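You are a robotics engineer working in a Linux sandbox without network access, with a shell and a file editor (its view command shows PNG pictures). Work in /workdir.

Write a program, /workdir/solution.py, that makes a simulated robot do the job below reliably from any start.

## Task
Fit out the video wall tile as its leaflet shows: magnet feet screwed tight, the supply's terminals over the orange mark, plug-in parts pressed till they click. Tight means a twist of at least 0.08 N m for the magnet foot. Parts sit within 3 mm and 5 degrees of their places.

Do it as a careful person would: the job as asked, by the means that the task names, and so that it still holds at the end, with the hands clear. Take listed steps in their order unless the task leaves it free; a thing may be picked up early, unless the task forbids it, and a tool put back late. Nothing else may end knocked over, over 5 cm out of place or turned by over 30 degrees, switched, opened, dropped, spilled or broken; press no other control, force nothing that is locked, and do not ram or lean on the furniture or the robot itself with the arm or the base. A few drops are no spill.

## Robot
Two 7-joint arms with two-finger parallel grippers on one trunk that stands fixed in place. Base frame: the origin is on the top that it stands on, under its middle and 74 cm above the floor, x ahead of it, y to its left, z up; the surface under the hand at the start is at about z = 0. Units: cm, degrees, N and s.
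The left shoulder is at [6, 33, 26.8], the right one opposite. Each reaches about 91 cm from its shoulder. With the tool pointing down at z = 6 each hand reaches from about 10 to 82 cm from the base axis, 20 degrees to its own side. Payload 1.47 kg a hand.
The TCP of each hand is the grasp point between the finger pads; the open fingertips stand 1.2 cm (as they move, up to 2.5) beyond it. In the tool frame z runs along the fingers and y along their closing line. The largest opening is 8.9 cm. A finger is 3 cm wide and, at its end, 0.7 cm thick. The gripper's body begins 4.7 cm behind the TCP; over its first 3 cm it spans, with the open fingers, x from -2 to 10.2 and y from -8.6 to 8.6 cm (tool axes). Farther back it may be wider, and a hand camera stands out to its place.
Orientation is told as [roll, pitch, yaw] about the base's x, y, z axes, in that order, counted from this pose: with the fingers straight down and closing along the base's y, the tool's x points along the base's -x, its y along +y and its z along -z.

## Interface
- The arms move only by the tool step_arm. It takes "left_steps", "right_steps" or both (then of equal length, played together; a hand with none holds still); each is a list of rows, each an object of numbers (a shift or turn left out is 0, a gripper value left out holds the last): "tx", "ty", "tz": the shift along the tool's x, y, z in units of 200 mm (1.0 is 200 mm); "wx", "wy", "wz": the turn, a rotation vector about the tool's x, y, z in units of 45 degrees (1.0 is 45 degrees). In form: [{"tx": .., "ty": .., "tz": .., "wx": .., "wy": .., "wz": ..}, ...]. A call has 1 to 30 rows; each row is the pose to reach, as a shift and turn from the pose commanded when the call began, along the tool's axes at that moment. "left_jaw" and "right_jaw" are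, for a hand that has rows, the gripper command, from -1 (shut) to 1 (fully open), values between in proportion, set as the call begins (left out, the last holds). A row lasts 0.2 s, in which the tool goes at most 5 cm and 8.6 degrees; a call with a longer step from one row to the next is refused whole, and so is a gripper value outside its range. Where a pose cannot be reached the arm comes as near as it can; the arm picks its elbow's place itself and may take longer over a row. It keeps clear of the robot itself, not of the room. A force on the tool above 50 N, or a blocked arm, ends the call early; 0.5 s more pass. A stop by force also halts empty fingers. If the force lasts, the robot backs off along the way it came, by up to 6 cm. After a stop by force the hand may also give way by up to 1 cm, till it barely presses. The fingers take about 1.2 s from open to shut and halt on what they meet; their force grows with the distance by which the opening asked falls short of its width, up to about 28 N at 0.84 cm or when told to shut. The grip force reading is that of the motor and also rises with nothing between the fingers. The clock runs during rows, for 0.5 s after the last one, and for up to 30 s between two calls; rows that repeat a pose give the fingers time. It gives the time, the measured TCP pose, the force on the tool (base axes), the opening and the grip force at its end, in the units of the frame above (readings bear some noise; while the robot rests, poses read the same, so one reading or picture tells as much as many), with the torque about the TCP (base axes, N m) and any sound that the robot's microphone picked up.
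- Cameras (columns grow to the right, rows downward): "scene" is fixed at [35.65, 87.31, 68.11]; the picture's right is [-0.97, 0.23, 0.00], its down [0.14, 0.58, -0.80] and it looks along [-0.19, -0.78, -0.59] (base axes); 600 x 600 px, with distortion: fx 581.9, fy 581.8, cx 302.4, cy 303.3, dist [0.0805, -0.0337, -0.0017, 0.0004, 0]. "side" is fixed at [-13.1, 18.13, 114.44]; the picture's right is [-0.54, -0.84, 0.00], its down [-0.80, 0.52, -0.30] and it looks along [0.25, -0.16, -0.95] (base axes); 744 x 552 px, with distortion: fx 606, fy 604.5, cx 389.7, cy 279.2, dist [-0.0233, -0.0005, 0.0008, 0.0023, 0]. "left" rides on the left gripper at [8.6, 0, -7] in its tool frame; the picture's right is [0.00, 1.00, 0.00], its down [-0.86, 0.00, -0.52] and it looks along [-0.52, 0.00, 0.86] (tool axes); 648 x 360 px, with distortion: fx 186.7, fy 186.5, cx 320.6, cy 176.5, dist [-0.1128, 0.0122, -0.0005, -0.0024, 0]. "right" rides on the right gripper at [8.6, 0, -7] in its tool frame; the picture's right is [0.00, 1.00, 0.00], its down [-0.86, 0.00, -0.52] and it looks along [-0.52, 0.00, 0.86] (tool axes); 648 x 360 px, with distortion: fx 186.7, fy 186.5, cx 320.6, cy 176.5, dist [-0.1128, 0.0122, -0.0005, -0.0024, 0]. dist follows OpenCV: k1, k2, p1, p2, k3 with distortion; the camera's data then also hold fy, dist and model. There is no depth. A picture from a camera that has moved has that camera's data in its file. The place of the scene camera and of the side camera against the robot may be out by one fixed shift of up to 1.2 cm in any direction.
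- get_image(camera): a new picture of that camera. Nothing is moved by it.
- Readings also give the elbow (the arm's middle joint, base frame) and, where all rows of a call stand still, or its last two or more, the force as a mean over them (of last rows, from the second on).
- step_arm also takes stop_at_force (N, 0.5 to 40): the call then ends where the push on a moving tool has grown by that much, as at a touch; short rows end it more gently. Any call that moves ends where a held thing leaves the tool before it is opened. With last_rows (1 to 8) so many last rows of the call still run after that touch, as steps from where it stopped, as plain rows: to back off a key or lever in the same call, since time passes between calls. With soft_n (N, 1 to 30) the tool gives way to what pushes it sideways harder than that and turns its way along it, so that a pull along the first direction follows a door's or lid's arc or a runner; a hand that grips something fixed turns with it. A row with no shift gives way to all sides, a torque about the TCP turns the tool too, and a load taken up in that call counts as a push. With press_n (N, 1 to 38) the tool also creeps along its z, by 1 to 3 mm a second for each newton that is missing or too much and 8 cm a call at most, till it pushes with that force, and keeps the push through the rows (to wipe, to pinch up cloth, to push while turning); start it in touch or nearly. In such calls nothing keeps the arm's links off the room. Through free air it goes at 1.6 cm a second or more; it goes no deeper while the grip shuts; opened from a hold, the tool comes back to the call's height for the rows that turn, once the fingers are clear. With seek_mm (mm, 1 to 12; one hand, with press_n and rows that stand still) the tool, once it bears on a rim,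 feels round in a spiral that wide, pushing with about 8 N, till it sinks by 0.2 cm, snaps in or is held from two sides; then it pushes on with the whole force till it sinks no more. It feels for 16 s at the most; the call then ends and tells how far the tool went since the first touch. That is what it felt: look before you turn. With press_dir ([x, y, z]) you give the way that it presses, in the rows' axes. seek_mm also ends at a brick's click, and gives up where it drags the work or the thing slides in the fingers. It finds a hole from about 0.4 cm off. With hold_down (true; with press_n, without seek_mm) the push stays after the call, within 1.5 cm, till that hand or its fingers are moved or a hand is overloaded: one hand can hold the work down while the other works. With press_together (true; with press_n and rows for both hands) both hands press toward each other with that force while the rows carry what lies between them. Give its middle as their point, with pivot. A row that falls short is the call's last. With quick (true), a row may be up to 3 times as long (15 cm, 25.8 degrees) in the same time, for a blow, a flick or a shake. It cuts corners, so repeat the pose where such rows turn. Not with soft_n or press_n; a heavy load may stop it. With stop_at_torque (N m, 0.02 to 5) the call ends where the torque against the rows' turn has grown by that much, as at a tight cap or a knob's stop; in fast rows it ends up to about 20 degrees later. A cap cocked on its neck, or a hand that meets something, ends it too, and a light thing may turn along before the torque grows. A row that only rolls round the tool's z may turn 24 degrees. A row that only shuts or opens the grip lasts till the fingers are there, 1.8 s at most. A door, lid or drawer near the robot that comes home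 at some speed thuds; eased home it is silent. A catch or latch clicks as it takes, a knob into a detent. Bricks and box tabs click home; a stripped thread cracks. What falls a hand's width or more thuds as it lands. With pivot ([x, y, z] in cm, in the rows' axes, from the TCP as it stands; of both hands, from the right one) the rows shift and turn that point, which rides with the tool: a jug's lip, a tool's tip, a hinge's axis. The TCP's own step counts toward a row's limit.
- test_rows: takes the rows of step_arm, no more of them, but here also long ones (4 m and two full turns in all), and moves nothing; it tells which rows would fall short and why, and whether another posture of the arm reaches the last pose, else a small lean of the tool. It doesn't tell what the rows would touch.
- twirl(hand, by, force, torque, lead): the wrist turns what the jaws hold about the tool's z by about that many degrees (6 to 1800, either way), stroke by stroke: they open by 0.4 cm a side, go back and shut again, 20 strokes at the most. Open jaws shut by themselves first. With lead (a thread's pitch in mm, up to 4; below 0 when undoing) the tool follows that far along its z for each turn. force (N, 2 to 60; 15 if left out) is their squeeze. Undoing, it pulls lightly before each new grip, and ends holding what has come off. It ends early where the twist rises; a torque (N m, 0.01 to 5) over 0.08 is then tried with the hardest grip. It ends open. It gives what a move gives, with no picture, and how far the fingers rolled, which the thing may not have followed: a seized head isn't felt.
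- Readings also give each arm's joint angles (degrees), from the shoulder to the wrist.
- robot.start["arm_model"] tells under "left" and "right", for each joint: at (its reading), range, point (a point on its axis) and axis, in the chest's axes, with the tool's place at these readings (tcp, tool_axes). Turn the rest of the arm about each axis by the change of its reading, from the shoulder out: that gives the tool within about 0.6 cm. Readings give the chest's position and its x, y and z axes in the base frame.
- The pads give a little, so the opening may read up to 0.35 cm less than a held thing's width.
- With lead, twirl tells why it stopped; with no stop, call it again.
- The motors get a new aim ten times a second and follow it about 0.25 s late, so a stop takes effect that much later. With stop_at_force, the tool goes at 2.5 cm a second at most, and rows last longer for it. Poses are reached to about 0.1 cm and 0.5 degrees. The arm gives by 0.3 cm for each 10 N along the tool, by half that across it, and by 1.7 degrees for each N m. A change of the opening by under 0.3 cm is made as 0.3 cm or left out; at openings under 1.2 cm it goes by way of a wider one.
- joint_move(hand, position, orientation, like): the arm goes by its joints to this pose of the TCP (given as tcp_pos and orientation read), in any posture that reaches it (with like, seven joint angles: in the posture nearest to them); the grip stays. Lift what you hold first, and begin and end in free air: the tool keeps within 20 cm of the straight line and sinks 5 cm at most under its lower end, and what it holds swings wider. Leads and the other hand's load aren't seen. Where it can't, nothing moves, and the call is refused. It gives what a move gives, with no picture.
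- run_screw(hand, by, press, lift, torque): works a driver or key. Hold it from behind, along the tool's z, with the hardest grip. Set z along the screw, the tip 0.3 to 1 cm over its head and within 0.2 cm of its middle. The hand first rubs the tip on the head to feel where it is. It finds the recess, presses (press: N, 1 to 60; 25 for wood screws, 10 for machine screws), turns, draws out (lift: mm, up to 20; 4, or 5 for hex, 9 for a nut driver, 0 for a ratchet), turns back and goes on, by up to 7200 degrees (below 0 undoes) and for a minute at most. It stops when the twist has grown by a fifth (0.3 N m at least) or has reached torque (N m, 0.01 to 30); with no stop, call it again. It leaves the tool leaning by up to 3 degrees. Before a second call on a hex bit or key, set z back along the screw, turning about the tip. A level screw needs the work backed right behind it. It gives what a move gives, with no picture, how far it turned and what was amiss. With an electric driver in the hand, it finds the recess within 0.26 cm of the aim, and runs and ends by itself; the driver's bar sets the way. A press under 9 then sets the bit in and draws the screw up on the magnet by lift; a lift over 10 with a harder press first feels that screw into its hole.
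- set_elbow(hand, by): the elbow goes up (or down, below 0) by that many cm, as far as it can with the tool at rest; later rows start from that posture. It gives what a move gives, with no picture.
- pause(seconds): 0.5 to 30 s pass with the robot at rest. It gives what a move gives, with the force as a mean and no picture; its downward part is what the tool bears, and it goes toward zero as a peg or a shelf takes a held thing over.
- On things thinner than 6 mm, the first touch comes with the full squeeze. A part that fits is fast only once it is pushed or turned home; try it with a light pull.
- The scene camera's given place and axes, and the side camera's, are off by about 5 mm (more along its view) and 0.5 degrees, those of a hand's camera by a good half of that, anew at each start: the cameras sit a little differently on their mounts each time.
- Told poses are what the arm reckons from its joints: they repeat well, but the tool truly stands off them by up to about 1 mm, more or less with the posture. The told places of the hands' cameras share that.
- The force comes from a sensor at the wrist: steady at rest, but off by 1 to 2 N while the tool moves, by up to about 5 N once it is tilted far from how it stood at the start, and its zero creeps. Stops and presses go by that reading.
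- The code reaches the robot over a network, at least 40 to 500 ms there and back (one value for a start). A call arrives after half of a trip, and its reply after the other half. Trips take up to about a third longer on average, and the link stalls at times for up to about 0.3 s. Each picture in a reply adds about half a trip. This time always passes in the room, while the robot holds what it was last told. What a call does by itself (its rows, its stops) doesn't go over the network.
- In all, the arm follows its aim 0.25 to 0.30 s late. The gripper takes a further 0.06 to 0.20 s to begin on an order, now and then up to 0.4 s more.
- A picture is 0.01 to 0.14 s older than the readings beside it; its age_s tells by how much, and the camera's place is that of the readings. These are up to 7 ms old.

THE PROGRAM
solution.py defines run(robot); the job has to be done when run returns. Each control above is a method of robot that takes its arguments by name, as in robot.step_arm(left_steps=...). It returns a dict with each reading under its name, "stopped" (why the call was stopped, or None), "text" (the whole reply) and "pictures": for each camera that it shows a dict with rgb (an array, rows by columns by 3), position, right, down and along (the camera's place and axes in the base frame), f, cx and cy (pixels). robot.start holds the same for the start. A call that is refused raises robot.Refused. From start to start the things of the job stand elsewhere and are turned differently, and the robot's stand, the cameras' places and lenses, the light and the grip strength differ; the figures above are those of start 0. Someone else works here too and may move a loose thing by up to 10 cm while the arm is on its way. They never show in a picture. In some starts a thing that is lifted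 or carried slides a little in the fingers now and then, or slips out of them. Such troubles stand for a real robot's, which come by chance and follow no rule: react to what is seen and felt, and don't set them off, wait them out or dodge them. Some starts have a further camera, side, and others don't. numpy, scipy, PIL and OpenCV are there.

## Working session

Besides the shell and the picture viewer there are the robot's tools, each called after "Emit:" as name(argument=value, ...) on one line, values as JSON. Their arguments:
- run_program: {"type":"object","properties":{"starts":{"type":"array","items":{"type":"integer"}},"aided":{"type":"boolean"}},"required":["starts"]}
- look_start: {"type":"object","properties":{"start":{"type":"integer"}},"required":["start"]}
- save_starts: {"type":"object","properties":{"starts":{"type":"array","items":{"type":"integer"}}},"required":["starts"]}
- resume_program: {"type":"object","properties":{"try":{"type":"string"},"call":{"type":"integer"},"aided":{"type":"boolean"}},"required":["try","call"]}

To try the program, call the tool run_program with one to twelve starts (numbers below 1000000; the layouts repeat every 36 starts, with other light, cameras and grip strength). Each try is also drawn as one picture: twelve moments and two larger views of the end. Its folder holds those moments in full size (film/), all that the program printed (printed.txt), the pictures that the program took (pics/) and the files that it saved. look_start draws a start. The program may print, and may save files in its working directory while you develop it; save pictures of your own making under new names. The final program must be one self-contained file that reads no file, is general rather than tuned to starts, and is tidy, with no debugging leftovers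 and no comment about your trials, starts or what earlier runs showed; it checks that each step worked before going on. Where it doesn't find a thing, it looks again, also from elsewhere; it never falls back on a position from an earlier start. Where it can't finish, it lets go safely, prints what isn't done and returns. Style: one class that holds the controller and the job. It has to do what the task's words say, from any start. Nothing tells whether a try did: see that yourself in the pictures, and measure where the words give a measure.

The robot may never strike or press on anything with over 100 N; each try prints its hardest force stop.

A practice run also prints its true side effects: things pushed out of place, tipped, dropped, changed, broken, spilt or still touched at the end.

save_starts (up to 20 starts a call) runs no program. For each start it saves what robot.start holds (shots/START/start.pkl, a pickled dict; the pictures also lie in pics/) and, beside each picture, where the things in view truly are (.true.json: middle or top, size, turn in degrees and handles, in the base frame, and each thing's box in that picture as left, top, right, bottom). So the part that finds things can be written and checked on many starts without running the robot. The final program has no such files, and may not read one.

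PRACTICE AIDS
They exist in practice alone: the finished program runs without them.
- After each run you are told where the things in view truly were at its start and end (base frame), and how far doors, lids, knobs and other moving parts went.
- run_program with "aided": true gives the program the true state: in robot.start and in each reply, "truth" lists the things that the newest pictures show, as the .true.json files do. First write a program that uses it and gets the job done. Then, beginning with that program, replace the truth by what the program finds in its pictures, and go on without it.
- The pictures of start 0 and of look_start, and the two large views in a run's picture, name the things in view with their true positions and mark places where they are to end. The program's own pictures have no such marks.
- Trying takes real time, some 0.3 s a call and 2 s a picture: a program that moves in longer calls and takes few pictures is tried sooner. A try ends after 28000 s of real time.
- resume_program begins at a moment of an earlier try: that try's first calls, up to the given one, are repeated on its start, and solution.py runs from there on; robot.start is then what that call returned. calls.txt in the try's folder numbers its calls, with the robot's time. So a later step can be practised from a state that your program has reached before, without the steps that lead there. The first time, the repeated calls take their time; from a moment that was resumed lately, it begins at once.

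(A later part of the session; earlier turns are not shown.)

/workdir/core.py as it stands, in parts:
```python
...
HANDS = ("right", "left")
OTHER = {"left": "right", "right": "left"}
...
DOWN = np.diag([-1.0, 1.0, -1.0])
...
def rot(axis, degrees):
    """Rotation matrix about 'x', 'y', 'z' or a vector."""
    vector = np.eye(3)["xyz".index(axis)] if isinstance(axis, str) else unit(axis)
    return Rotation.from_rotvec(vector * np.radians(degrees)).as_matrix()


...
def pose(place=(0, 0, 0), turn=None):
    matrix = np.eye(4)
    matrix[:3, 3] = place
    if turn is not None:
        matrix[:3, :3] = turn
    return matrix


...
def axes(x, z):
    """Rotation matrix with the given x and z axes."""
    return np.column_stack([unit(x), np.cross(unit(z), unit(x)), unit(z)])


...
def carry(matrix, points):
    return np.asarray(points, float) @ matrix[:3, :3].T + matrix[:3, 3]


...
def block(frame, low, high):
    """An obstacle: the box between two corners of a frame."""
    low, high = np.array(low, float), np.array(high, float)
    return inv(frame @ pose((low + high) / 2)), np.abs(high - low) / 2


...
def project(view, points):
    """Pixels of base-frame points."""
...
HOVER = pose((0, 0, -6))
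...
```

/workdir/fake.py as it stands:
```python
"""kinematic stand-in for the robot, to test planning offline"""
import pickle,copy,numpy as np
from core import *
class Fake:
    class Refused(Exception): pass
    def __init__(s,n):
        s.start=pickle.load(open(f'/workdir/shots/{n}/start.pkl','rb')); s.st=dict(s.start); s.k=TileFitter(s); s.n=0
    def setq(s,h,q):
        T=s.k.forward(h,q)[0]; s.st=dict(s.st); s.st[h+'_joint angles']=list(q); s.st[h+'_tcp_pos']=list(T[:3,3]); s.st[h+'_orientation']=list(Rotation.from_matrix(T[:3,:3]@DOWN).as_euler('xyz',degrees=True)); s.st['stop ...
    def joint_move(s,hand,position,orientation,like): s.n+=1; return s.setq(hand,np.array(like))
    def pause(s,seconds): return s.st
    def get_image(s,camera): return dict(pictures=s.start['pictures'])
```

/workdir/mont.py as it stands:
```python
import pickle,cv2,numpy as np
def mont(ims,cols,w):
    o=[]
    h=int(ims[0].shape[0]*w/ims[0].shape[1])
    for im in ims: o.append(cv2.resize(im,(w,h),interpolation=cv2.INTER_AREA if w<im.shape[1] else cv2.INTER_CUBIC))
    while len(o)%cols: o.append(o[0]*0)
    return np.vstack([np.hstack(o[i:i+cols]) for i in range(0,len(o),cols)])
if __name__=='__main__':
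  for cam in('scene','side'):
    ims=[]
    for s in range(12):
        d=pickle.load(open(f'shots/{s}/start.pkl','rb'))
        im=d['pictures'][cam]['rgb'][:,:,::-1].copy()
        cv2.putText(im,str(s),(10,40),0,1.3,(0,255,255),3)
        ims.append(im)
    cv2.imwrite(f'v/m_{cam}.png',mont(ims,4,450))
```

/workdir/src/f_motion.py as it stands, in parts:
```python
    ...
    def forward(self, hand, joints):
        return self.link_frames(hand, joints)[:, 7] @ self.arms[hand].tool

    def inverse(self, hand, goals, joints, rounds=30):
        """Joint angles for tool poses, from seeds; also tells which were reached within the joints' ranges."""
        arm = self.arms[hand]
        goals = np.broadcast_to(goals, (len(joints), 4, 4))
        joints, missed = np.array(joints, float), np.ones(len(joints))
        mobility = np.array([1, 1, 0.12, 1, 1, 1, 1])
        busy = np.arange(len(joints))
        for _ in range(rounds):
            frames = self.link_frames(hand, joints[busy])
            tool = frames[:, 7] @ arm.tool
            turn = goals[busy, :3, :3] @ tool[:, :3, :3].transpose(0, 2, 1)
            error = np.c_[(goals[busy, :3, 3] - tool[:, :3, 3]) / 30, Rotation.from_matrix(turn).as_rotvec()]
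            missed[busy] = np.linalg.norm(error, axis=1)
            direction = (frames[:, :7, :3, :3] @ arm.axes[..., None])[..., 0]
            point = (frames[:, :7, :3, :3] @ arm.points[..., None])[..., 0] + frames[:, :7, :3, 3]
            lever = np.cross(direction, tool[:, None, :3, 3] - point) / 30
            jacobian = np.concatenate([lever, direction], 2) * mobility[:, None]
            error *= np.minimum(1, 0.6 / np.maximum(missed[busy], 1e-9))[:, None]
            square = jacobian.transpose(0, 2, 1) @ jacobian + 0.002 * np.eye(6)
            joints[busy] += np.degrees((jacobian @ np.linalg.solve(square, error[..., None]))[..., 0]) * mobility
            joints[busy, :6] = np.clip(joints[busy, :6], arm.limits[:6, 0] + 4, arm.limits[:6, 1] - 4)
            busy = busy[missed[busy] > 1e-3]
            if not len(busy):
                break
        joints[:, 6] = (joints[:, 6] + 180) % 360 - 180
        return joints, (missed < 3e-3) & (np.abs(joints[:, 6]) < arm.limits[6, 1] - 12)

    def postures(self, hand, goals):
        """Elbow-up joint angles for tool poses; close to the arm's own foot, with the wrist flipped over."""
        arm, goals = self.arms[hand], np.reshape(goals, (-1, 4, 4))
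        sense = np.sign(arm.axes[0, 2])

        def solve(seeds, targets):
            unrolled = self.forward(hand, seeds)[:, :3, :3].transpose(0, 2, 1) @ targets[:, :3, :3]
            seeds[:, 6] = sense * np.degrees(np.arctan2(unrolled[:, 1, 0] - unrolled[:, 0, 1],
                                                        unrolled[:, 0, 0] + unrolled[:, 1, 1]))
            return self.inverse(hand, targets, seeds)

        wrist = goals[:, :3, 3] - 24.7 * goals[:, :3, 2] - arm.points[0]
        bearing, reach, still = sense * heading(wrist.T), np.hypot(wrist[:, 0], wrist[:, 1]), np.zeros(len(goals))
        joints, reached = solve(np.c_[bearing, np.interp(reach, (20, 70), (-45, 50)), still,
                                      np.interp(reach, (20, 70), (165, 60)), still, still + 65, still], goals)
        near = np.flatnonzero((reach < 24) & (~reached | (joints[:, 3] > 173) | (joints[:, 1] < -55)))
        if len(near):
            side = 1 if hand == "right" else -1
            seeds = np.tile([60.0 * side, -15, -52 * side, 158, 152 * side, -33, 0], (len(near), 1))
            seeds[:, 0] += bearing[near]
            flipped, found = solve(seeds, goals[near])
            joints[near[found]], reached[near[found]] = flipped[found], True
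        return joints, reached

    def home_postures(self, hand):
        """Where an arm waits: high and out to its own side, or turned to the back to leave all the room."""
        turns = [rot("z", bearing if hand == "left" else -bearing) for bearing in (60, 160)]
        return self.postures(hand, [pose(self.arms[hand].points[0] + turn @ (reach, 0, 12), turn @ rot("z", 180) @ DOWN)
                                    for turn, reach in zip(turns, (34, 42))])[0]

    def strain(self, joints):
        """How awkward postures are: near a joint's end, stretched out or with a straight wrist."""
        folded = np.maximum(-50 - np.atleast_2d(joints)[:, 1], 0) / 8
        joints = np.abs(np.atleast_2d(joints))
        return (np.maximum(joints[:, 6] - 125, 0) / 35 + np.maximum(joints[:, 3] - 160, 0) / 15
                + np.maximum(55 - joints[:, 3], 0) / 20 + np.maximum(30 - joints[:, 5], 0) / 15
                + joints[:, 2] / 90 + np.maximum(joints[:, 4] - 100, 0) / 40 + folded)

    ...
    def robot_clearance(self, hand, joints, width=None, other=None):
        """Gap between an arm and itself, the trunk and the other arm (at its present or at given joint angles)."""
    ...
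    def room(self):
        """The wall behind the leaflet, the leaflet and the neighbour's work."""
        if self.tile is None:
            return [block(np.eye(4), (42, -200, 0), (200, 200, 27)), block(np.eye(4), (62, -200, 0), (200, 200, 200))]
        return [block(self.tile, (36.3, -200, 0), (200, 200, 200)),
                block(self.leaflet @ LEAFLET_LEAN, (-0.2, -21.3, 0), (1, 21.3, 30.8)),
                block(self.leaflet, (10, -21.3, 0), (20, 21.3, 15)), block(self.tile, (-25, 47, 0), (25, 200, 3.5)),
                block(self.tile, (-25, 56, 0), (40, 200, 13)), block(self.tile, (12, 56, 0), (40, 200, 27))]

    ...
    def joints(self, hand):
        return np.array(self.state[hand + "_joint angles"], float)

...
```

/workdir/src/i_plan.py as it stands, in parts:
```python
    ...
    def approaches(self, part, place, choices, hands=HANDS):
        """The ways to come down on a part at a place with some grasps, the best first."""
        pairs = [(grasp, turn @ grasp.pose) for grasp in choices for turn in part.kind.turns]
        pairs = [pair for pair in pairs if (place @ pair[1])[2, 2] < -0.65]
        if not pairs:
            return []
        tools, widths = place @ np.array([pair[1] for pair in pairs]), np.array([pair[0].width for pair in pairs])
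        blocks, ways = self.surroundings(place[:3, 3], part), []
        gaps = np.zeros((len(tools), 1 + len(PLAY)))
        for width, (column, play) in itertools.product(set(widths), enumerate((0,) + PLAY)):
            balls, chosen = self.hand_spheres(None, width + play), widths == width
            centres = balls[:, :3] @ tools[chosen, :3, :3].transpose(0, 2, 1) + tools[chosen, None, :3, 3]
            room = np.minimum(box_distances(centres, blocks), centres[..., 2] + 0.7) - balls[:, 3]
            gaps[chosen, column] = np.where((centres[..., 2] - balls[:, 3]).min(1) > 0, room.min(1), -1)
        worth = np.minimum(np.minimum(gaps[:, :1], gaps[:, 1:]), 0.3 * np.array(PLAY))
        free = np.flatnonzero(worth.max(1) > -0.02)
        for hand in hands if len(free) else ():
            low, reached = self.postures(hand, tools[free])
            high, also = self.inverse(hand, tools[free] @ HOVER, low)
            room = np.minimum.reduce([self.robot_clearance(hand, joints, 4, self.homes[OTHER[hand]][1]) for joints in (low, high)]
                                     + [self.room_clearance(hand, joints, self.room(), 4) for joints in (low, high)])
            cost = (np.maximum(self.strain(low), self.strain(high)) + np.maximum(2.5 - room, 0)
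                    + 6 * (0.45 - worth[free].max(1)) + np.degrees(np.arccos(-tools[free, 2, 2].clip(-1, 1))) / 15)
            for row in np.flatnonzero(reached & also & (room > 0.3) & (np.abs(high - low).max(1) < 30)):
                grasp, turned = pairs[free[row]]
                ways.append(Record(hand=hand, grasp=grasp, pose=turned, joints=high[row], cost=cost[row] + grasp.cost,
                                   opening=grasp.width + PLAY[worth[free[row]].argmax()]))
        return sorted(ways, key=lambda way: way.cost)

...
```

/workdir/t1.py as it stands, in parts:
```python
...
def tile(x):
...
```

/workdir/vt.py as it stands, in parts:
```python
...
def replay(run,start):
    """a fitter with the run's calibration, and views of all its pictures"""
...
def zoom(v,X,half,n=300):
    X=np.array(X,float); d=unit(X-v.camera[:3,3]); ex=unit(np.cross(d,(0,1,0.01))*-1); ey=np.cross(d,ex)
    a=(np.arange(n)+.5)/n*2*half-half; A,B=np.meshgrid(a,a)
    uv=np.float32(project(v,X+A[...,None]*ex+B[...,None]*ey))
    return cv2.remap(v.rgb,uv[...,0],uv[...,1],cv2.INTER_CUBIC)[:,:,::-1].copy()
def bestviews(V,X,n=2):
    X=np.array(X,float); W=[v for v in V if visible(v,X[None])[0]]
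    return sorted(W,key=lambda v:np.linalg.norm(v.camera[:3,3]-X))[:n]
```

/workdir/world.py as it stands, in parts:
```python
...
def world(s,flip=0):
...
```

```bash
cd /workdir && cat > t12.py <<'E'
from vt import *
from world import *
k=world(9)
for h in HANDS[:1]:
  for r in (11,13,15,17,18,19,20,21,22,23,24):
    T=np.array([pose((6+r,k.arms[h].points[0,1],z),rot('z',90)@DOWN) for z in(2.7,6,12)]); q,ok=k.postures(h,T); q2,ok2=k.inverse(h,T@HOVER,q)
    print(r,ok*1,ok2*1,q[1].round(),abs(q2-q).max(1).round(),k.strain(q).round(1),k.robot_clearance(h,q,4,k.homes[OTHER[h]][1]).round(1))
ims=[]
def top(v,c,size,h,sc=10):
    st=(np.arange(size*sc)+.5)/sc-size/2; P=np.stack([*np.meshgrid(c[0]+st,c[1]+st),np.full((size*sc,)*2,h)],-1); uv=np.float32(project(v,P))
    im=cv2.remap(v.rgb,uv[...,0],uv[...,1],cv2.INTER_CUBIC)[:,:,::-1].copy()
    for g in range(-15,16,5): cv2.line(im,(size*sc//2+g*sc,0),(size*sc//2+g*sc,size*sc),(0,255,255),1) if g==0 else cv2.line(im,(size*sc//2+g*sc,0),(size*sc//2+g*sc,8),(0,0,255),1);cv2.line(im,(0,size*sc//2+g*sc),(8 if g else 400,size*sc//2+g*sc),(0,0,255),1)
    return im[::-1].copy()
for n in(9,24):
    k,V=replay('013',n); X=carry(k.tile,(0,50,0)); ims.append(top(bestviews(V[2:10],X)[0],X[:2],36,.8))
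    for sg in(1,-1):
        X=carry(k.tile,(27,sg*23,0)); v=sorted(V[2:10],key=lambda v:np.linalg.norm(v.camera[:3,3]-carry(k.tile,(25,sg*45,25))))[0]; ims.append(zoom(v,X+(0,0,6),20,360))
cv2.imwrite('v/a.png',mont(ims,3,360))
E
python3 t12.py
```

```text
11 [0 0 1] [0 0 1] [   0. -112.   -0.  177.   -0.  106.   90.] [ 4.  6. 11.] [8.9 8.9 6.1] [-3.8 -3.  -1. ]
13 [1 1 1] [1 1 1] [ 74. -36. -51. 172. 137. -42. -26.] [30. 29. 17.] [2.7 2.3 4.1] [1.1 0.9 0.9]
15 [1 1 1] [1 1 1] [ 68. -26. -51. 166. 145. -36. -40.] [32. 26. 25.] [2.9 2.1 2.1] [3.  2.9 2.9]
17 [0 1 1] [0 1 1] [ 63. -17. -52. 160. 155. -32. -56.] [15. 24. 24.] [2.3 2.  1.6] [5.1 4.9 4.9]
18 [0 1 1] [0 1 1] [ 61. -13. -52. 158. 161. -31. -64.] [20. 24. 22.] [1.1 2.1 1.7] [5.1 5.9 5.9]
19 [0 1 1] [0 1 1] [ 58.  -9. -53. 155. 166. -31. -72.] [22. 25. 21.] [1.1 2.2 1.8] [5.1 6.9 6.9]
20 [0 0 1] [0 1 1] [  0. -42.   0. 177.  -0.  40.  90.] [22. 18. 19.] [1.4 1.1 1.9] [5.1 5.1 7.9]
21 [0 0 1] [0 1 1] [  0. -37.   0. 177.  -0.  37.  90.] [22. 19. 17.] [1.5 1.1 2. ] [5.1 5.1 8.9]
22 [0 0 1] [1 1 1] [  0. -33.   0. 177.  -0.  35.  90.] [21. 19. 16.] [1.6 1.1 2.1] [5.1 5.1 9.9]
23 [1 1 1] [1 1 1] [  0. -30.   0. 176.  -0.  34.  90.] [21. 18. 14.] [1.7 1.1 0.8] [5.1 5.3 6.4]
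24 [1 1 1] [1 1 1] [  0. -27.   0. 174.  -0.  33.  90.] [20. 18. 14.] [1.6 1.  0.7] [5.5 5.7 6.8]
```

View /workdir/v/a.png

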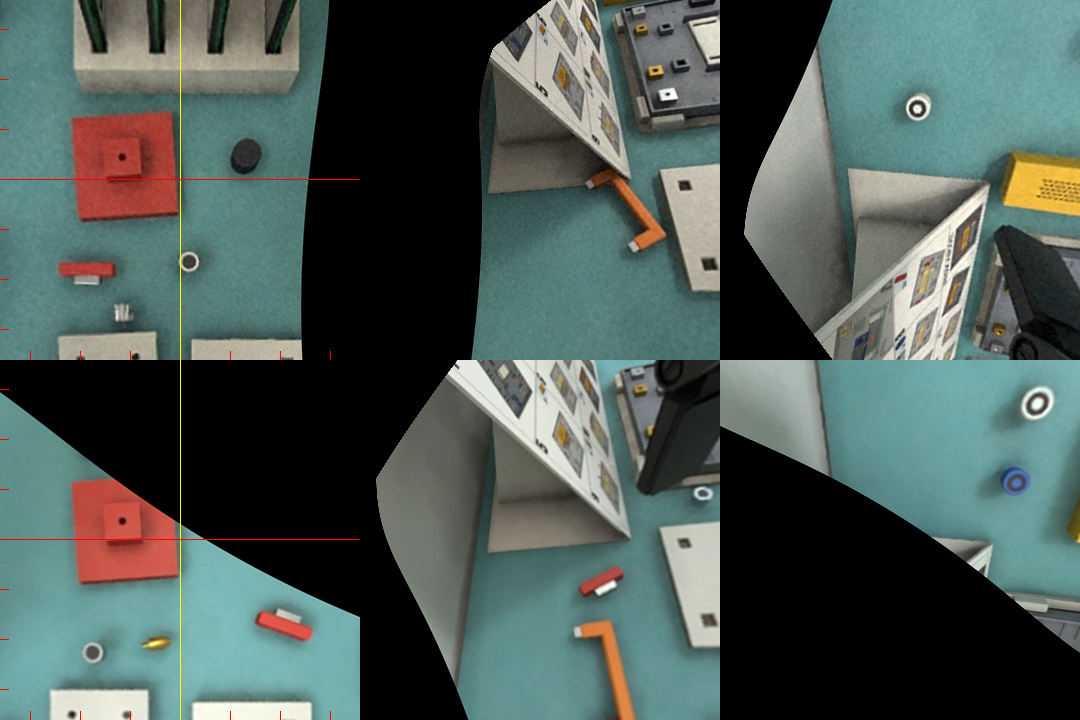

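```bash
cd /workdir && cat > t12.py <<'E'
from vt import *
from world import *
k=world(9); h='right'; arm=k.arms[h]
for z in(2.7,6):
 for r in (11,14,17,20,22,24):
  T=pose((6+r,-33,z),rot('z',90)@DOWN); out=[]
  for j3 in(-50,-70,-90,-110):
    seed=np.array([[-j3*1.1,-15,j3,158,150,-33,0.]]); u=k.forward(h,seed)[0][:3,:3].T@T[:3,:3]; seed[0,6]=np.sign(arm.axes[0,2])*np.degrees(np.arctan2(u[1,0]-u[0,1],u[0,0]+u[1,1]))
    q,ok=k.inverse(h,T,seed,40); q2,ok2=k.inverse(h,T@HOVER,q)
    out.append(f"{q[0,:6].round().astype(int).tolist()} {k.robot_clearance(h,q,4,k.homes['left'][1])[0]:.0f} {abs(q2-q).max():.0f}" if ok[0] else '-')
  print(z,r,*out,sep=' | ')
E
python3 t12.py
```

```text
2.7 | 11 | [73, -27, -48, 177, 136, -30] -1 31 | - | - | -
2.7 | 14 | [62, -12, -50, 167, 155, -23] 2 28 | [87, -31, -64, 173, 125, -34] 2 42 | - | -
2.7 | 17 | - | [79, -7, -72, 160, 163, -23] 5 57 | - | -
2.7 | 20 | - | - | [104, -17, -91, 157, 141, -28] 8 24 | [116, -8, -110, 154, 162, -24] 8 45
2.7 | 22 | - | - | [108, -28, -92, 156, 126, -36] 10 22 | [120, -13, -110, 152, 151, -27] 10 49
2.7 | 24 | - | - | [110, -40, -93, 154, 116, -45] 10 57 | [122, -19, -110, 149, 143, -30] 11 45
6 | 11 | [76, -45, -48, 177, 134, -47] -1 31 | - | - | -
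6 | 14 | [68, -29, -49, 168, 143, -37] 2 26 | [91, -56, -64, 174, 120, -59] 2 32 | - | -
6 | 17 | [60, -16, -50, 160, 157, -32] 5 22 | [87, -37, -65, 165, 129, -45] 5 39 | - | -
6 | 20 | - | [81, -14, -70, 155, 154, -33] 8 42 | [86, -20, -72, 156, 146, -35] 8 35 | -
6 | 22 | - | - | [94, -7, -89, 149, 167, -32] 10 41 | -
6 | 24 | - | - | [104, -21, -91, 148, 143, -38] 11 20 | [115, -9, -109, 145, 165, -33] 11 33
```

```bash
cd /workdir && python3 - <<'E'
p='src/f_motion.py'; s=open(p).read()
a=s.index('        near = np.flatnonzero((reach < 24)'); b=s.index('    def home_postures')
s=s[:a]+'''        strain = np.where(reached, self.strain(joints), 99)
        for swivel in np.array([50, 70, 92]) * (1 if hand == "right" else -1):
            near = np.flatnonzero((reach < 26) & (strain > 2))
            if len(near):
                seeds = np.tile([1.1 * swivel, -20, -swivel, 158, 145 * np.sign(swivel), -33, 0], (len(near), 1))
                seeds[:, 0] += bearing[near]
                flipped, found = solve(seeds, goals[near])
                found &= self.strain(flipped) < strain[near]
                joints[near[found]], strain[near[found]] = flipped[found], self.strain(flipped)[found]
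        return joints, strain < 99

'''+s[b:]
s=s.replace("def inverse(self, hand, goals, joints, rounds=30):","def inverse(self, hand, goals, joints, swivel=1.0):").replace("mobility = np.array([1, 1, 0.12, 1, 1, 1, 1])","mobility = np.array([1, 1, swivel, 1, 1, 1, 1])").replace("for _ in range(rounds):","for _ in range(30):").replace("return self.inverse(hand, targets, seeds)","return self.inverse(hand, targets, seeds, 0.12)")
s=s.replace("+ joints[:, 2] / 90 + np.maximum(joints[:, 4] - 100, 0) / 40 + folded)","+ joints[:, 2] / 90 + np.clip(joints[:, 4] - 90, 0, 20) / 40 + np.maximum(joints[:, 4] - 150, 0) / 15\n                + folded)")
s=s.replace("block(self.leaflet, (10, -21.3, 0), (20, 21.3, 15)), block(self.tile, (-25, 47, 0), (25, 200, 3.5)),\n                block(self.tile, (-25, 56, 0), (40, 200, 13)), block(self.tile, (12, 56, 0), (40, 200, 27))]",
 "block(self.leaflet, (10, -17, 0), (20, 17, 17)), block(self.tile, (-10.9, 45.8, 0), (0, 57, 1.2)),\n                block(self.tile, (-8, 49.5, 0), (8.5, 57, 3.5)), block(self.tile, (-25, 57.5, 0), (40, 200, 13)),\n                block(self.tile, (14, 57.5, 0), (40, 200, 27))]")
open(p,'w').write(s)
p='src/i_plan.py'; s=open(p).read()
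s=s.replace("(np.abs(high - low).max(1) < 30)","(np.abs(high - low).max(1) < 35)")
open(p,'w').write(s)
E
export OMP_NUM_THREADS=1 OPENBLAS_NUM_THREADS=1; python3 t10.py "[(s,0) for s in range(36)]" | grep -E "[a-z]+ [0-9.]+[+;]|FAIL|relay |AGAIN"
```

```text
2 f0 tile [36.5 -9. ] 3s relays 2 **carrying handle FAIL at [44. 23.  1.] [ 7. 32.  1.]
4 f0 tile [31.5 -9. ] 6s relays 1 side lock relay r 13.7
8 f0 tile [ 36.5 -14. ] 2s relays 1 **magnet foot FAIL at [58.  8.  1.] [21. 22.  1.]
11 f0 tile [ 36.5 -19. ] 3s relays 1 power supply r 3.4+3.3
12 f0 tile [36.5  1. ] 2s relays 1 **magnet foot FAIL at [21. 35.  1.] [-15.  34.   1.]
15 f0 tile [ 31.5 -14. ] 11s relays 3 power supply relay r 14.3
21 f0 tile [36.5  1. ] 4s relays 3 **locating pin FAIL at [35. 22.  1.] [-1. 21.  1.]
25 f0 tile [36.5 -9. ] 7s relays 3 hub board relay l 13.7
27 f0 tile [36.5  1. ] 4s relays 2 **locating pin FAIL at [26. 37.  1.] [-11.  36.   1.]
34 f0 tile [36.5 -9. ] 9s relays 1 locating pin relay l 11.1
```

```bash
cd /workdir && ls && wc -l src/*.py && cat build.py dev.py && cat src/a_head.py src/e_class.py
```

```text
base.py
build.py
caps.py
core.py
crop.py
dev.py
exp_common.py
fake.py
job.py
kin.py
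lay.py
mont.py
ov.py
pics
plotlay.py
rect.py
runs
shots
show.py
solution.py
src
start0
t1.py
t10.py
t11.py
t12.py
t2.py
t3.py
t4.py
t5.py
t6.py
t7.py
t8.py
t9.py
tab.py
tilefit.py
v
vt.py
world.py
  129 src/a_head.py
  290 src/b_vision.py
  135 src/c_things.py
   27 src/e_class.py
  287 src/f_motion.py
   77 src/g_look.py
   95 src/h_find.py
  111 src/i_plan.py
 1151 total
import sys,glob
src=''.join(open(f).read() for f in sorted(glob.glob('/workdir/src/*.py')))
open('/workdir/core.py','w').write(src)
if len(sys.argv)>1: src+='\n'+open('/workdir/dev.py').read()+'\n'+open(sys.argv[1]).read()
open('/workdir/solution.py','w').write(src)
compile(src,'solution.py','exec')
import pickle,time as _time
np.set_printoptions(precision=2,suppress=True,linewidth=170)
class Dev(TileFitter):
    def __init__(s,robot):
        s.pics=[]; super().__init__(robot)
    def snap(s,cam,tag=''):
        r=s.robot.get_image(camera=cam); p=r['pictures'][cam]
        s.pics.append(dict(p,tag=tag,cam=cam,truth=r.get('truth'),rd={k:v for k,v in s.state.items() if k not in('pictures','truth')}))
        return p
    tag=''
    def log(s,*w):
        with open('log.txt','a') as f: print(f"[{s.state['time']:.0f}]",*w,file=f)
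    def take_picture(s,h):
        s.call('pause',seconds=.5); return s.snap(h,s.tag)['rgb']
    verbose=False
    def call(s,name,**a):
        r=super().call(name,**a)
        extra={k:v for k,v in r.items() if not k.startswith(('left_','right_','chest','stop')) and 'joints allow' not in k and 'head pan' not in k and k not in('time','text','pictures','truth')}
        if r['stopped'] or s.verbose or extra:
            h=a.get('hand') or ('left' if 'left_steps' in a else 'right')
            s.log('  >',name,h[0],*[f'{k}={v}' for k,v in a.items() if not k.endswith('steps') and k not in('hand','like','position','orientation')],'tcp',s.tool(h)[:3,3],'F',s.force(h),'mean',r.get(h+'_mean force'),'M',np.array(r[h+'_moment']),'w',s.width(h),'|',(r['stopped'] or '').split('; the commanded')[0].replace('the force on the tool ',''),extra or '')
        return r
    def dump(s): pickle.dump(s.pics,open('pics.pkl','wb'))
    def goto(s,h,T,margin=0):
        q,ok=s.postures(h,T)
        c=s.clearance(h,q,s.obstacles())[0]
        if not ok[0] or c<margin: raise RuntimeError(('skip',h,T[:3,3],ok,c,q))
        r=s.travel(h,q[0],T)
        if not r: raise RuntimeError(('travel failed',h,T[:3,3]))
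        return r
def down(x,y,z,yaw=0,pitch=0): return pose((x,y,z),rot('z',yaw)@rot('y',pitch)@DOWN)
"""Fits out the video wall tile in the order of its leaflet.

Units are cm, degrees and N. Poses are 4 x 4 matrices in the robot's base frame.
"""
import itertools
from types import SimpleNamespace as Record

import cv2
import numpy as np
from scipy import ndimage
from scipy.sparse import csgraph
from scipy.spatial.transform import Rotation

HANDS = ("right", "left")
OTHER = {"left": "right", "right": "left"}
OPEN = 8.88
DOWN = np.diag([-1.0, 1.0, -1.0])
# How much wider than a part the jaws open, as far as there is room.
PLAY = (1.5, 0.9, 0.36)

# Capsules of the right arm at zero joint angles, from its shoulder: link, two ends, radius.
LINKS = (
    (0, (0, 0, -23), (0, 0, -11), 4.8), (1, (0, 0, -8), (0, 0, 0), 4.8), (1, (0, 3, 0), (0, 5, 0), 4.8),
    (2, (0, 9, 0), (0, 9, 9), 4.6), (2, (0, 5, 11), (0, 0, 11), 4.6), (2, (0, 0, 15), (0, 0, 19), 4.6),
    (3, (2, 0, 23), (5.2, 0, 29.3), 4.5), (4, (5.2, -5, 29.3), (5.2, -9, 29.3), 4.5),
    (4, (2.5, -9, 33), (-2.5, -8, 39), 4.2), (4, (-2.5, -3, 39), (-2.5, 0, 40), 4.2),
    (5, (-2.5, 0, 44), (-2.5, 0, 49), 4.1), (5, (-2.5, -3, 53), (-2.5, -6.5, 59), 2.8),
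    (5, (-2.5, -5, 63.5), (-2.5, 1.5, 63.5), 4.0), (6, (-6, 1, 63.5), (-10.1, 0, 63), 4.0),
    (6, (-10.1, 0, 66.5), (-10.1, 0, 70.5), 4.0))
# Spheres of the gripper's body and camera in the tool frame.
HAND_BODY = np.array(
    [(0, y, -7.2, 2.7) for y in (-2.8, 0, 2.8)] + [(0, y, z, 3.7) for y in (-1.8, 1.8) for z in (-11, -14)]
    + [(-4, 0, -10.8, 2.5), (9.2, 0, -8.2, 2.1), (6.6, 0, -10.8, 1.2), (0, 4.6, -17, 1.6), (0, -4.6, -17, 1.6)])
# Spheres of the trunk, and of the flanges and plugs at the feet of the arms.
TRUNK = np.array([(0, 0, 2, 5.2), (0, 0, 6, 4.6), (5.2, 1.2, 9.5, 3), (5.2, -1.2, 9.5, 3), (-6, 0, 9, 4.2)]
                 + [(-0.19 * z + 2, 0, z, 2.8) for z in range(12, 92, 4)]
                 + [(6 + 5 * np.cos(angle), y + 5 * np.sin(angle), 0, 1.8) for y in (-33, 33)
                    for angle in np.radians(range(0, 360, 20))] + [(-2, y, 2, 3.6) for y in (-34, 32)])


def rot(axis, degrees):
    """Rotation matrix about 'x', 'y', 'z' or a vector."""
    vector = np.eye(3)["xyz".index(axis)] if isinstance(axis, str) else unit(axis)
    return Rotation.from_rotvec(vector * np.radians(degrees)).as_matrix()


def unit(vector):
    vector = np.asarray(vector, float)
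    return vector / np.maximum(np.linalg.norm(vector, axis=-1, keepdims=True), 1e-12)


def pose(place=(0, 0, 0), turn=None):
    matrix = np.eye(4)
    matrix[:3, 3] = place
    if turn is not None:
        matrix[:3, :3] = turn
    return matrix


def flat(x, y, z, yaw):
    return pose((x, y, z), rot("z", yaw))


def axes(x, z):
    """Rotation matrix with the given x and z axes."""
    return np.column_stack([unit(x), np.cross(unit(z), unit(x)), unit(z)])


def inv(matrix):
    return pose(-matrix[:3, 3] @ matrix[:3, :3], matrix[:3, :3].T)


def carry(matrix, points):
    return np.asarray(points, float) @ matrix[:3, :3].T + matrix[:3, 3]


def twist(step):
    """Pose from a shift and a rotation vector in radians."""
    return pose(step[:3], Rotation.from_rotvec(step[3:]).as_matrix())


def gap(first, second):
    """Distance and angle between two poses."""
    cosine = (np.trace(first[:3, :3].T @ second[:3, :3]) - 1) / 2
    return np.linalg.norm(first[:3, 3] - second[:3, 3]), np.degrees(np.arccos(np.clip(cosine, -1, 1)))


def heading(vector):
    return np.degrees(np.arctan2(vector[1], vector[0]))


def tip_depth(width):
    """How far the fingertips stand beyond the TCP at an opening."""
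    return 2.54 - 0.0235 * (width - 1.5) ** 2


def finger_spheres(width):
    tip, inner = tip_depth(width), width / 2
    one = [(x, inner + 0.35, tip - 0.3, 0.36) for x in np.linspace(-1.3, 1.3, 6)]
    one += [(x, inner + 0.62, tip - z, 0.68) for x in (-0.95, 0, 0.95) for z in (1.35, 2.3, 3.3)]
    one += [(x, inner + 0.8, tip - 4.7, 0.95) for x in (-0.6, 0.6)]
    one += [(0, inner + 2.4, tip - 5.8, 1.2), (0, min(inner + 4.2, 7.6), tip - 7.4, 1.2)]
    return np.vstack([one, np.array(one) * (1, -1, 1, 1)])


def block(frame, low, high):
    """An obstacle: the box between two corners of a frame."""
    low, high = np.array(low, float), np.array(high, float)
    return inv(frame @ pose((low + high) / 2)), np.abs(high - low) / 2


def box_distances(points, blocks):
    """Signed distance of each point to the nearest block."""
    flat_points = points.reshape(-1, 3)
    nearest = np.full(len(flat_points), 99.0)
    for to_box, half in blocks:
        beyond = np.abs(carry(to_box, flat_points)) - half
        inside = np.minimum(np.maximum(np.maximum(beyond[:, 0], beyond[:, 1]), beyond[:, 2]), 0)
        np.maximum(beyond, 0, out=beyond)
        np.minimum(nearest, np.sqrt(np.einsum("ij,ij->i", beyond, beyond)) + inside, out=nearest)
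    return nearest.reshape(points.shape[:-1])


def sphere_gaps(centres, radii, others, other_radii):
    """Smallest gap between two sets of spheres, for each of n postures."""
    square = ((centres ** 2).sum(-1)[..., None] + (others ** 2).sum(-1)[..., None, :]
              - 2 * centres @ np.swapaxes(others, -1, -2))
    return (np.sqrt(np.maximum(square, 0)) - radii[:, None] - other_radii).min(axis=(-1, -2))



class Setback(Exception):
    """A step did not work."""


class TileFitter:
    """Finds the tile and its parts with the hand cameras and fits them one after the other."""

    def __init__(self, robot):
        self.robot = robot
        self.state = robot.start
        self.random = np.random.default_rng(0)
        self.arms = {hand: self.read_arm(hand) for hand in HANDS}
        self.homes = {hand: self.home_postures(hand) for hand in HANDS}
        self.cameras = {hand: Record(mount=MOUNT, gain=np.ones(3), frames=[], table=[]) for hand in HANDS}
        self.held = dict.fromkeys(HANDS)
        self.tile = self.leaflet = None
        self.holders, self.loose, self.fitted = [], [], []
        self.refused, self.sounds = [], ""

    def log(self, *words):
        print(f"[{self.state['time']:.0f} s]", *words)

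    def note(self, *words):
        pass
```

```bash
cd /workdir && cat src/c_things.py
```

```text
# ---------------------------------------------------------------------- the things of the job

def resting(body, turn=np.eye(3), period=360):
    """A way to rest on level ground, and how that looks from above. The look repeats after period degrees."""
    corners = body.corners @ turn.T
    low, high = corners.min(0), corners.max(0)
    place = pose((*-(low + high)[:2] / 2, -low[2]), turn)
    length = np.linalg.norm((high - low)[:2])
    scale = int(np.clip(round(18 / length), 2, 4))
    return Record(body=body, pose=place, period=period, scale=scale, height=0.8 * (high - low)[2], kind=None,
                  picture=top_view(body, place, scale, 0.6), yaws=np.arange(0, period or 1, 10 if length > 9 else 15 if length > 4 else 30))


def grasps(use, width, tips, along=(0, 0, -1), closing=(0, 1, 0)):
    """Tool poses in a part's frame, with the camera to either side.

    The fingertips stand at one of the points tips, and the fingers point along a direction. use says what the
    grasp is good for: to fit the part, to give it to the other hand, or only to move it.
    """
    turn = axes(np.cross(closing, along), along)
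    return [Record(use=use, width=width, cost=0.5 * (rank > 0),
                   pose=pose(tip, turn @ rot("z", flip)) @ pose((0, 0, -tip_depth(width))))
            for rank, tip in enumerate(np.reshape(tips, (-1, 3))) for flip in (0, 180)]


def awkward(grasp):
    """Other forms of a grasp for tight places: with an end of the fingertips, and leaning about that end."""
    to_tips = pose((0, 0, tip_depth(grasp.width)))
    return [Record(use="move", width=grasp.width, cost=grasp.cost + 0.5, pose=grasp.pose @ to_tips @ pose((-0.45 * side, 0, 0))
                   @ pose(turn=rot("y", side * lean)) @ pose((1.5 * side, 0, 0)) @ inv(to_tips))
            for side in (-1, 1) for lean in (0, 15, 30, 45)]


def kind(name, rests, seats=(), holds=(), screwed=False):
    """A kind of thing. The first rest is the one in which it is fitted; seats are in the tile's frame."""
    body, period = rests[0].body, rests[0].period
    low, high = body.corners.min(0), body.corners.max(0)
    radius = np.linalg.norm((high - low)[1:]) / 2
    made = Record(name=name, rests=rests, body=body, seats=[flat(*seat) for seat in seats], screwed=screwed,
                  grasps=list(holds) + [other for grasp in holds if grasp.use == "move" for other in awkward(grasp)],
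                  turns=np.array([flat(0, 0, 0, yaw) for yaw in range(0, 360, period or 15)]),
                  balls=np.array([(x, 0, body.middle[2], radius) for x in np.linspace(low[0] + 0.8, high[0] - 0.8, 5)]))
    for rest in rests:
        rest.kind = made
    return made


# Where a hand waits before it closes in on a part: on the table, and in the other hand.
HOVER = pose((0, 0, -6))
STAND_OFF = (pose((-4, 0, -6)), pose((0.5, 0, -2.5)))
MOUNT = pose((8.6, 0, -7), axes((0, 1, 0), (-0.5175, 0, 0.8557)))
OPEN_PADS = shape(slab("black", 1.45, 0.375, -2.95, 1.06, both(0, 4.845)),
                  slab(None, 1.55, 0.4, -3.2, 0.5, both(0, 5.5)), slab(None, 1.7, 3.2, -7, -2.5, both(0, 7.7)))

# The tile's frame lies on the table under its middle; x runs from the power sockets to the pins' sockets.
TILE = shape(
    slab("grey", 12.2, 12.2, 0, 2.4),
    slab("grey", 1, 1, 2.4, 3.4, mirrored(10.1, 10.1)), drum("black", 0.21, 3.4, 3.41, mirrored(10.08, 10.08)),
    slab("yellow", 0.87, 0.87, 2.4, 3.4, both(10.65, 5.25)), drum("black", 0.27, 3.4, 3.41, both(10.65, 5.25)),
    slab("grey", 1, 1, 2.4, 3.4, both(7, 4.4)), slab("black", 0.51, 0.51, 3.4, 3.41, both(6.97, 4.39)),
    slab("white", 2.12, 5.24, 2.98, 2.99, (1.4, 0)), slab("black", 1.61, 0.2, 2.99, 3, both(1.4, 4)),
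    slab("grey", 1.8, 0.9, 2.4, 3.4, both(0, 10.15)), slab("black", 1.25, 0.51, 3.4, 3.41, both(0, 10.15)),
    slab("grey", 2.45, 0.2, 2.4, 3.6, both(1.4, 5.8)), slab("grey", 2.6, 0.15, 2.4, 3.4, both(-5.2, 7.25)),
    slab("grey", 0.15, 1.85, 2.4, 3.4, both(-2.8, 5.35) + both(-7.6, 5.35)),
    slab("orange", 1.93, 0.63, 2.4, 2.43, (-5.2, -6.1)), slab("blue", 1.52, 1.52, 2.4, 3.4, (-10.2, 4.6)),
    slab("white", 1.52, 1.52, 3.39, 3.4, (-10.2, -4.6)), drum("dark", 0.91, 3.4, 3.41, (-10.2, -4.6)),
    slab(None, 0.2, 12.5, 0, 3, mirrored(12.3, 0)), slab(None, 12.5, 0.2, 0, 3, mirrored(0, 12.3)),
    slab(None, 13.3, 13.3, 0, 0.8), spacing=0.4)
TILE_REST = resting(TILE)
FIXTURE = shape(slab("silver", 13.3, 13.3, 0, 0.8), slab("grey", 0.2, 12.5, 0, 3, mirrored(12.3, 0)),
                slab("grey", 12.5, 0.2, 0, 3, mirrored(0, 12.3)), slab("silver", 0.45, 1.95, 0, 2.8, mirrored(13, 10.5)),
                slab("silver", 1.95, 0.45, 0, 2.8, mirrored(10.5, 13)), spacing=9)
# The leaflet leans away from the tile; its frame lies in the middle of its lower edge, with z up along its face.
LEAFLET = shape(slab("white", 0.15, 21, 0, 30.5, (0.15, 0)), spacing=1.0)
LEAFLET_STAND = shape(slab("silver", 9.6, 21, 0, 0.2, (9.7, 0)), spacing=9)
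LEAFLET_LEAN = pose((0, 0, 0.1), rot("y", 30))
HOLDERS = (
    kind("magnet holder", [resting(shape(
        slab("white", 4.87, 8.08, 0, 1.3), drum("dark", 0.3, 1.3, 1.31, mirrored(2.7, 5.57) + mirrored(2.7, 0))), period=180)]),
    kind("lock holder", [resting(shape(
        slab("white", 5.85, 6.85, 0, 1.3), slab("grey", 1.25, 0.5, 1.3, 1.31, both(-2.58, 3.28)),
        slab("grey", 0.5, 0.5, 1.3, 1.31, both(3.56, 4.4))))]))

# A part's frame lies under its middle as it is fitted, with x along its length.
SIDE, X, Z, FROM_SIDE = rot("x", 90), (1, 0, 0), (0, 0, 1), (0, -1, 0)
FOOT = shape(drum("dark", 0.2, 0, 0.7), drum("steel", 0.98, 0.7, 2.28), drum("silver", 0.98, 2.28, 2.29),
             drum("dark", 0.68, 2.29, 2.3))
LYING_FOOT = shape(drum("dark", 0.2, 0, 0.7), drum("silver", 0.98, 0.7, 2.29), drum("black", 0.68, 2.29, 2.3))
BOARD = shape(slab("green", 5.4, 2.3, 0.6, 0.8), slab("dark", 3.3, 1.74, 0.8, 1.3),
              slab("black", 2.44, 0.17, 1.3, 1.31, both(0, 1.19)), slab("silver", 0.7, 1.74, 0.8, 1.7, mirrored(4.55, 0)),
              slab(None, 0.15, 1.5, 0, 0.6, mirrored(4, 0)))
CARD = shape(slab("blue", 3.4, 1.8, 0.52, 0.7), slab("silver", 1.55, 1.5, 0.7, 1.53),
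             slab("dark", 0.53, 0.66, 0.7, 0.8, mirrored(2.48, 0)), slab(None, 2.3, 0.12, 0, 0.52, both(0, 1.19)))
COVER = shape(slab("yellow", 6.45, 2.9, 0, 3))
SUPPLY = shape(slab("steel", 7, 2.2, 0, 2.44), slab("silver", 7, 2.2, 2.44, 2.45),
               slab("orange", 0.72, 2.05, 2.45, 2.9, (6.28, 0)))
INLET, OUTLET = (shape(drum(colour, 0.85, 0, 0.8), drum(colour, 1.3, 0.8, 2.78), drum("dark", 0.9, 2.78, 2.79),
                       drum(colour, 0.5, 2.79, 2.8)) for colour in ("blue", "white"))
LOCK = shape(slab("red", 2.65, 0.8, 0.8, 2.08), slab("silver", 1.22, 0.48, 0, 0.8))
PIN = shape(drum("gold", 0.27, 0, 0.8), drum("gold", 0.62, 0.8, 2.1), drum("gold", 0.62, 2.1, 2.9, taper=0.42))
HANDLE = shape(slab("orange", 5.05, 0.7, 2.85, 4.17), slab("orange", 0.62, 0.68, 0.8, 2.85, mirrored(4.43, 0)),
               slab("silver", 0.48, 0.48, 0, 0.8, mirrored(4.4, 0)))


def from_above(width, height, slide=0.0):
    """The grasps of an upright part: in its middle or a little to either end."""
    return (grasps("fit", width, [(x, 0, height) for x in dict.fromkeys((0, slide, -slide))])
            + grasps("move", width, (0, 0, height)))


# The parts in the leaflet's order.
PARTS = (
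    kind("magnet foot", [resting(FOOT, period=0), resting(LYING_FOOT, SIDE)],
         [(*place, 2.7, 0) for place in mirrored(10.08, 10.08)],
         from_above(1.96, 0.95) + grasps("give", 1.96, (0, -0.7, -0.3), FROM_SIDE, X)
         + grasps("move", 1.96, (0, -0.7, 1.5), FROM_SIDE, X) + grasps("move", 2.3, (0, -0.7, 1.15), FROM_SIDE, Z),
         screwed=True),
    kind("hub board", [resting(BOARD, period=180)], [(1.4, 0, 2.4, 90)], from_above(4.6, 0.25, 1.5)),
    kind("receiving card", [resting(CARD, period=180)], [(1.4, 0, 3.2, 90)], from_above(3.0, 0.82)),
    kind("hub cover", [resting(COVER, period=180)], [(1.4, 0, 2.4, 90)], from_above(5.8, 1.3, 1.5)),
    kind("power supply", [resting(SUPPLY)], [(-5.2, 0, 2.4, -90)], from_above(4.4, 1.5, 1.2)),
    kind("power inlet", [resting(INLET, period=0)], [(-10.2, 4.6, 2.6, 0)], from_above(2.6, 1.2)),
    kind("power outlet", [resting(OUTLET, period=0)], [(-10.2, -4.6, 2.6, 0)], from_above(2.6, 1.2)),
    kind("side lock", [resting(LOCK, period=180), resting(LOCK, SIDE)], [(0, side * 10.15, 2.6, 0) for side in (-1, 1)],
         from_above(1.6, 1.0) + grasps("give", 5.3, [(0, -0.55, 0.5), (0, -0.55, 1.4)], FROM_SIDE, X)
         + grasps("move", 5.3, (0, -0.55, 1.4), FROM_SIDE, X) + grasps("move", 2.08, (0, -0.55, 1.04), FROM_SIDE, Z)),
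    kind("locating pin", [resting(PIN, period=0), resting(PIN, SIDE)], [(10.65, side * 5.25, 2.6, 0) for side in (-1, 1)],
         from_above(1.24, 1.0) + grasps("give", 0.54, (0, -0.42, -0.87), FROM_SIDE, X)
         + grasps("move", 1.24, (0, -0.42, 1.45), FROM_SIDE, X) + grasps("move", 2.9, (0, -0.42, 1.45), FROM_SIDE, Z)),
    kind("carrying handle", [resting(HANDLE, period=180), resting(HANDLE, SIDE)], [(6.97, 0, 2.6, 90)],
         from_above(1.4, 2.7) + grasps("give", 1.24, [(x, -0.48, 1.1) for x in (-4.43, 4.43)], FROM_SIDE, X)
         + grasps("move", 1.32, [(x, -0.48, 3.51) for x in (0, -2, 2)], FROM_SIDE, Z)
         + grasps("move", 1.24, [(x, -0.48, 1.1) for x in (-4.43, 4.43)], FROM_SIDE, X)))
```

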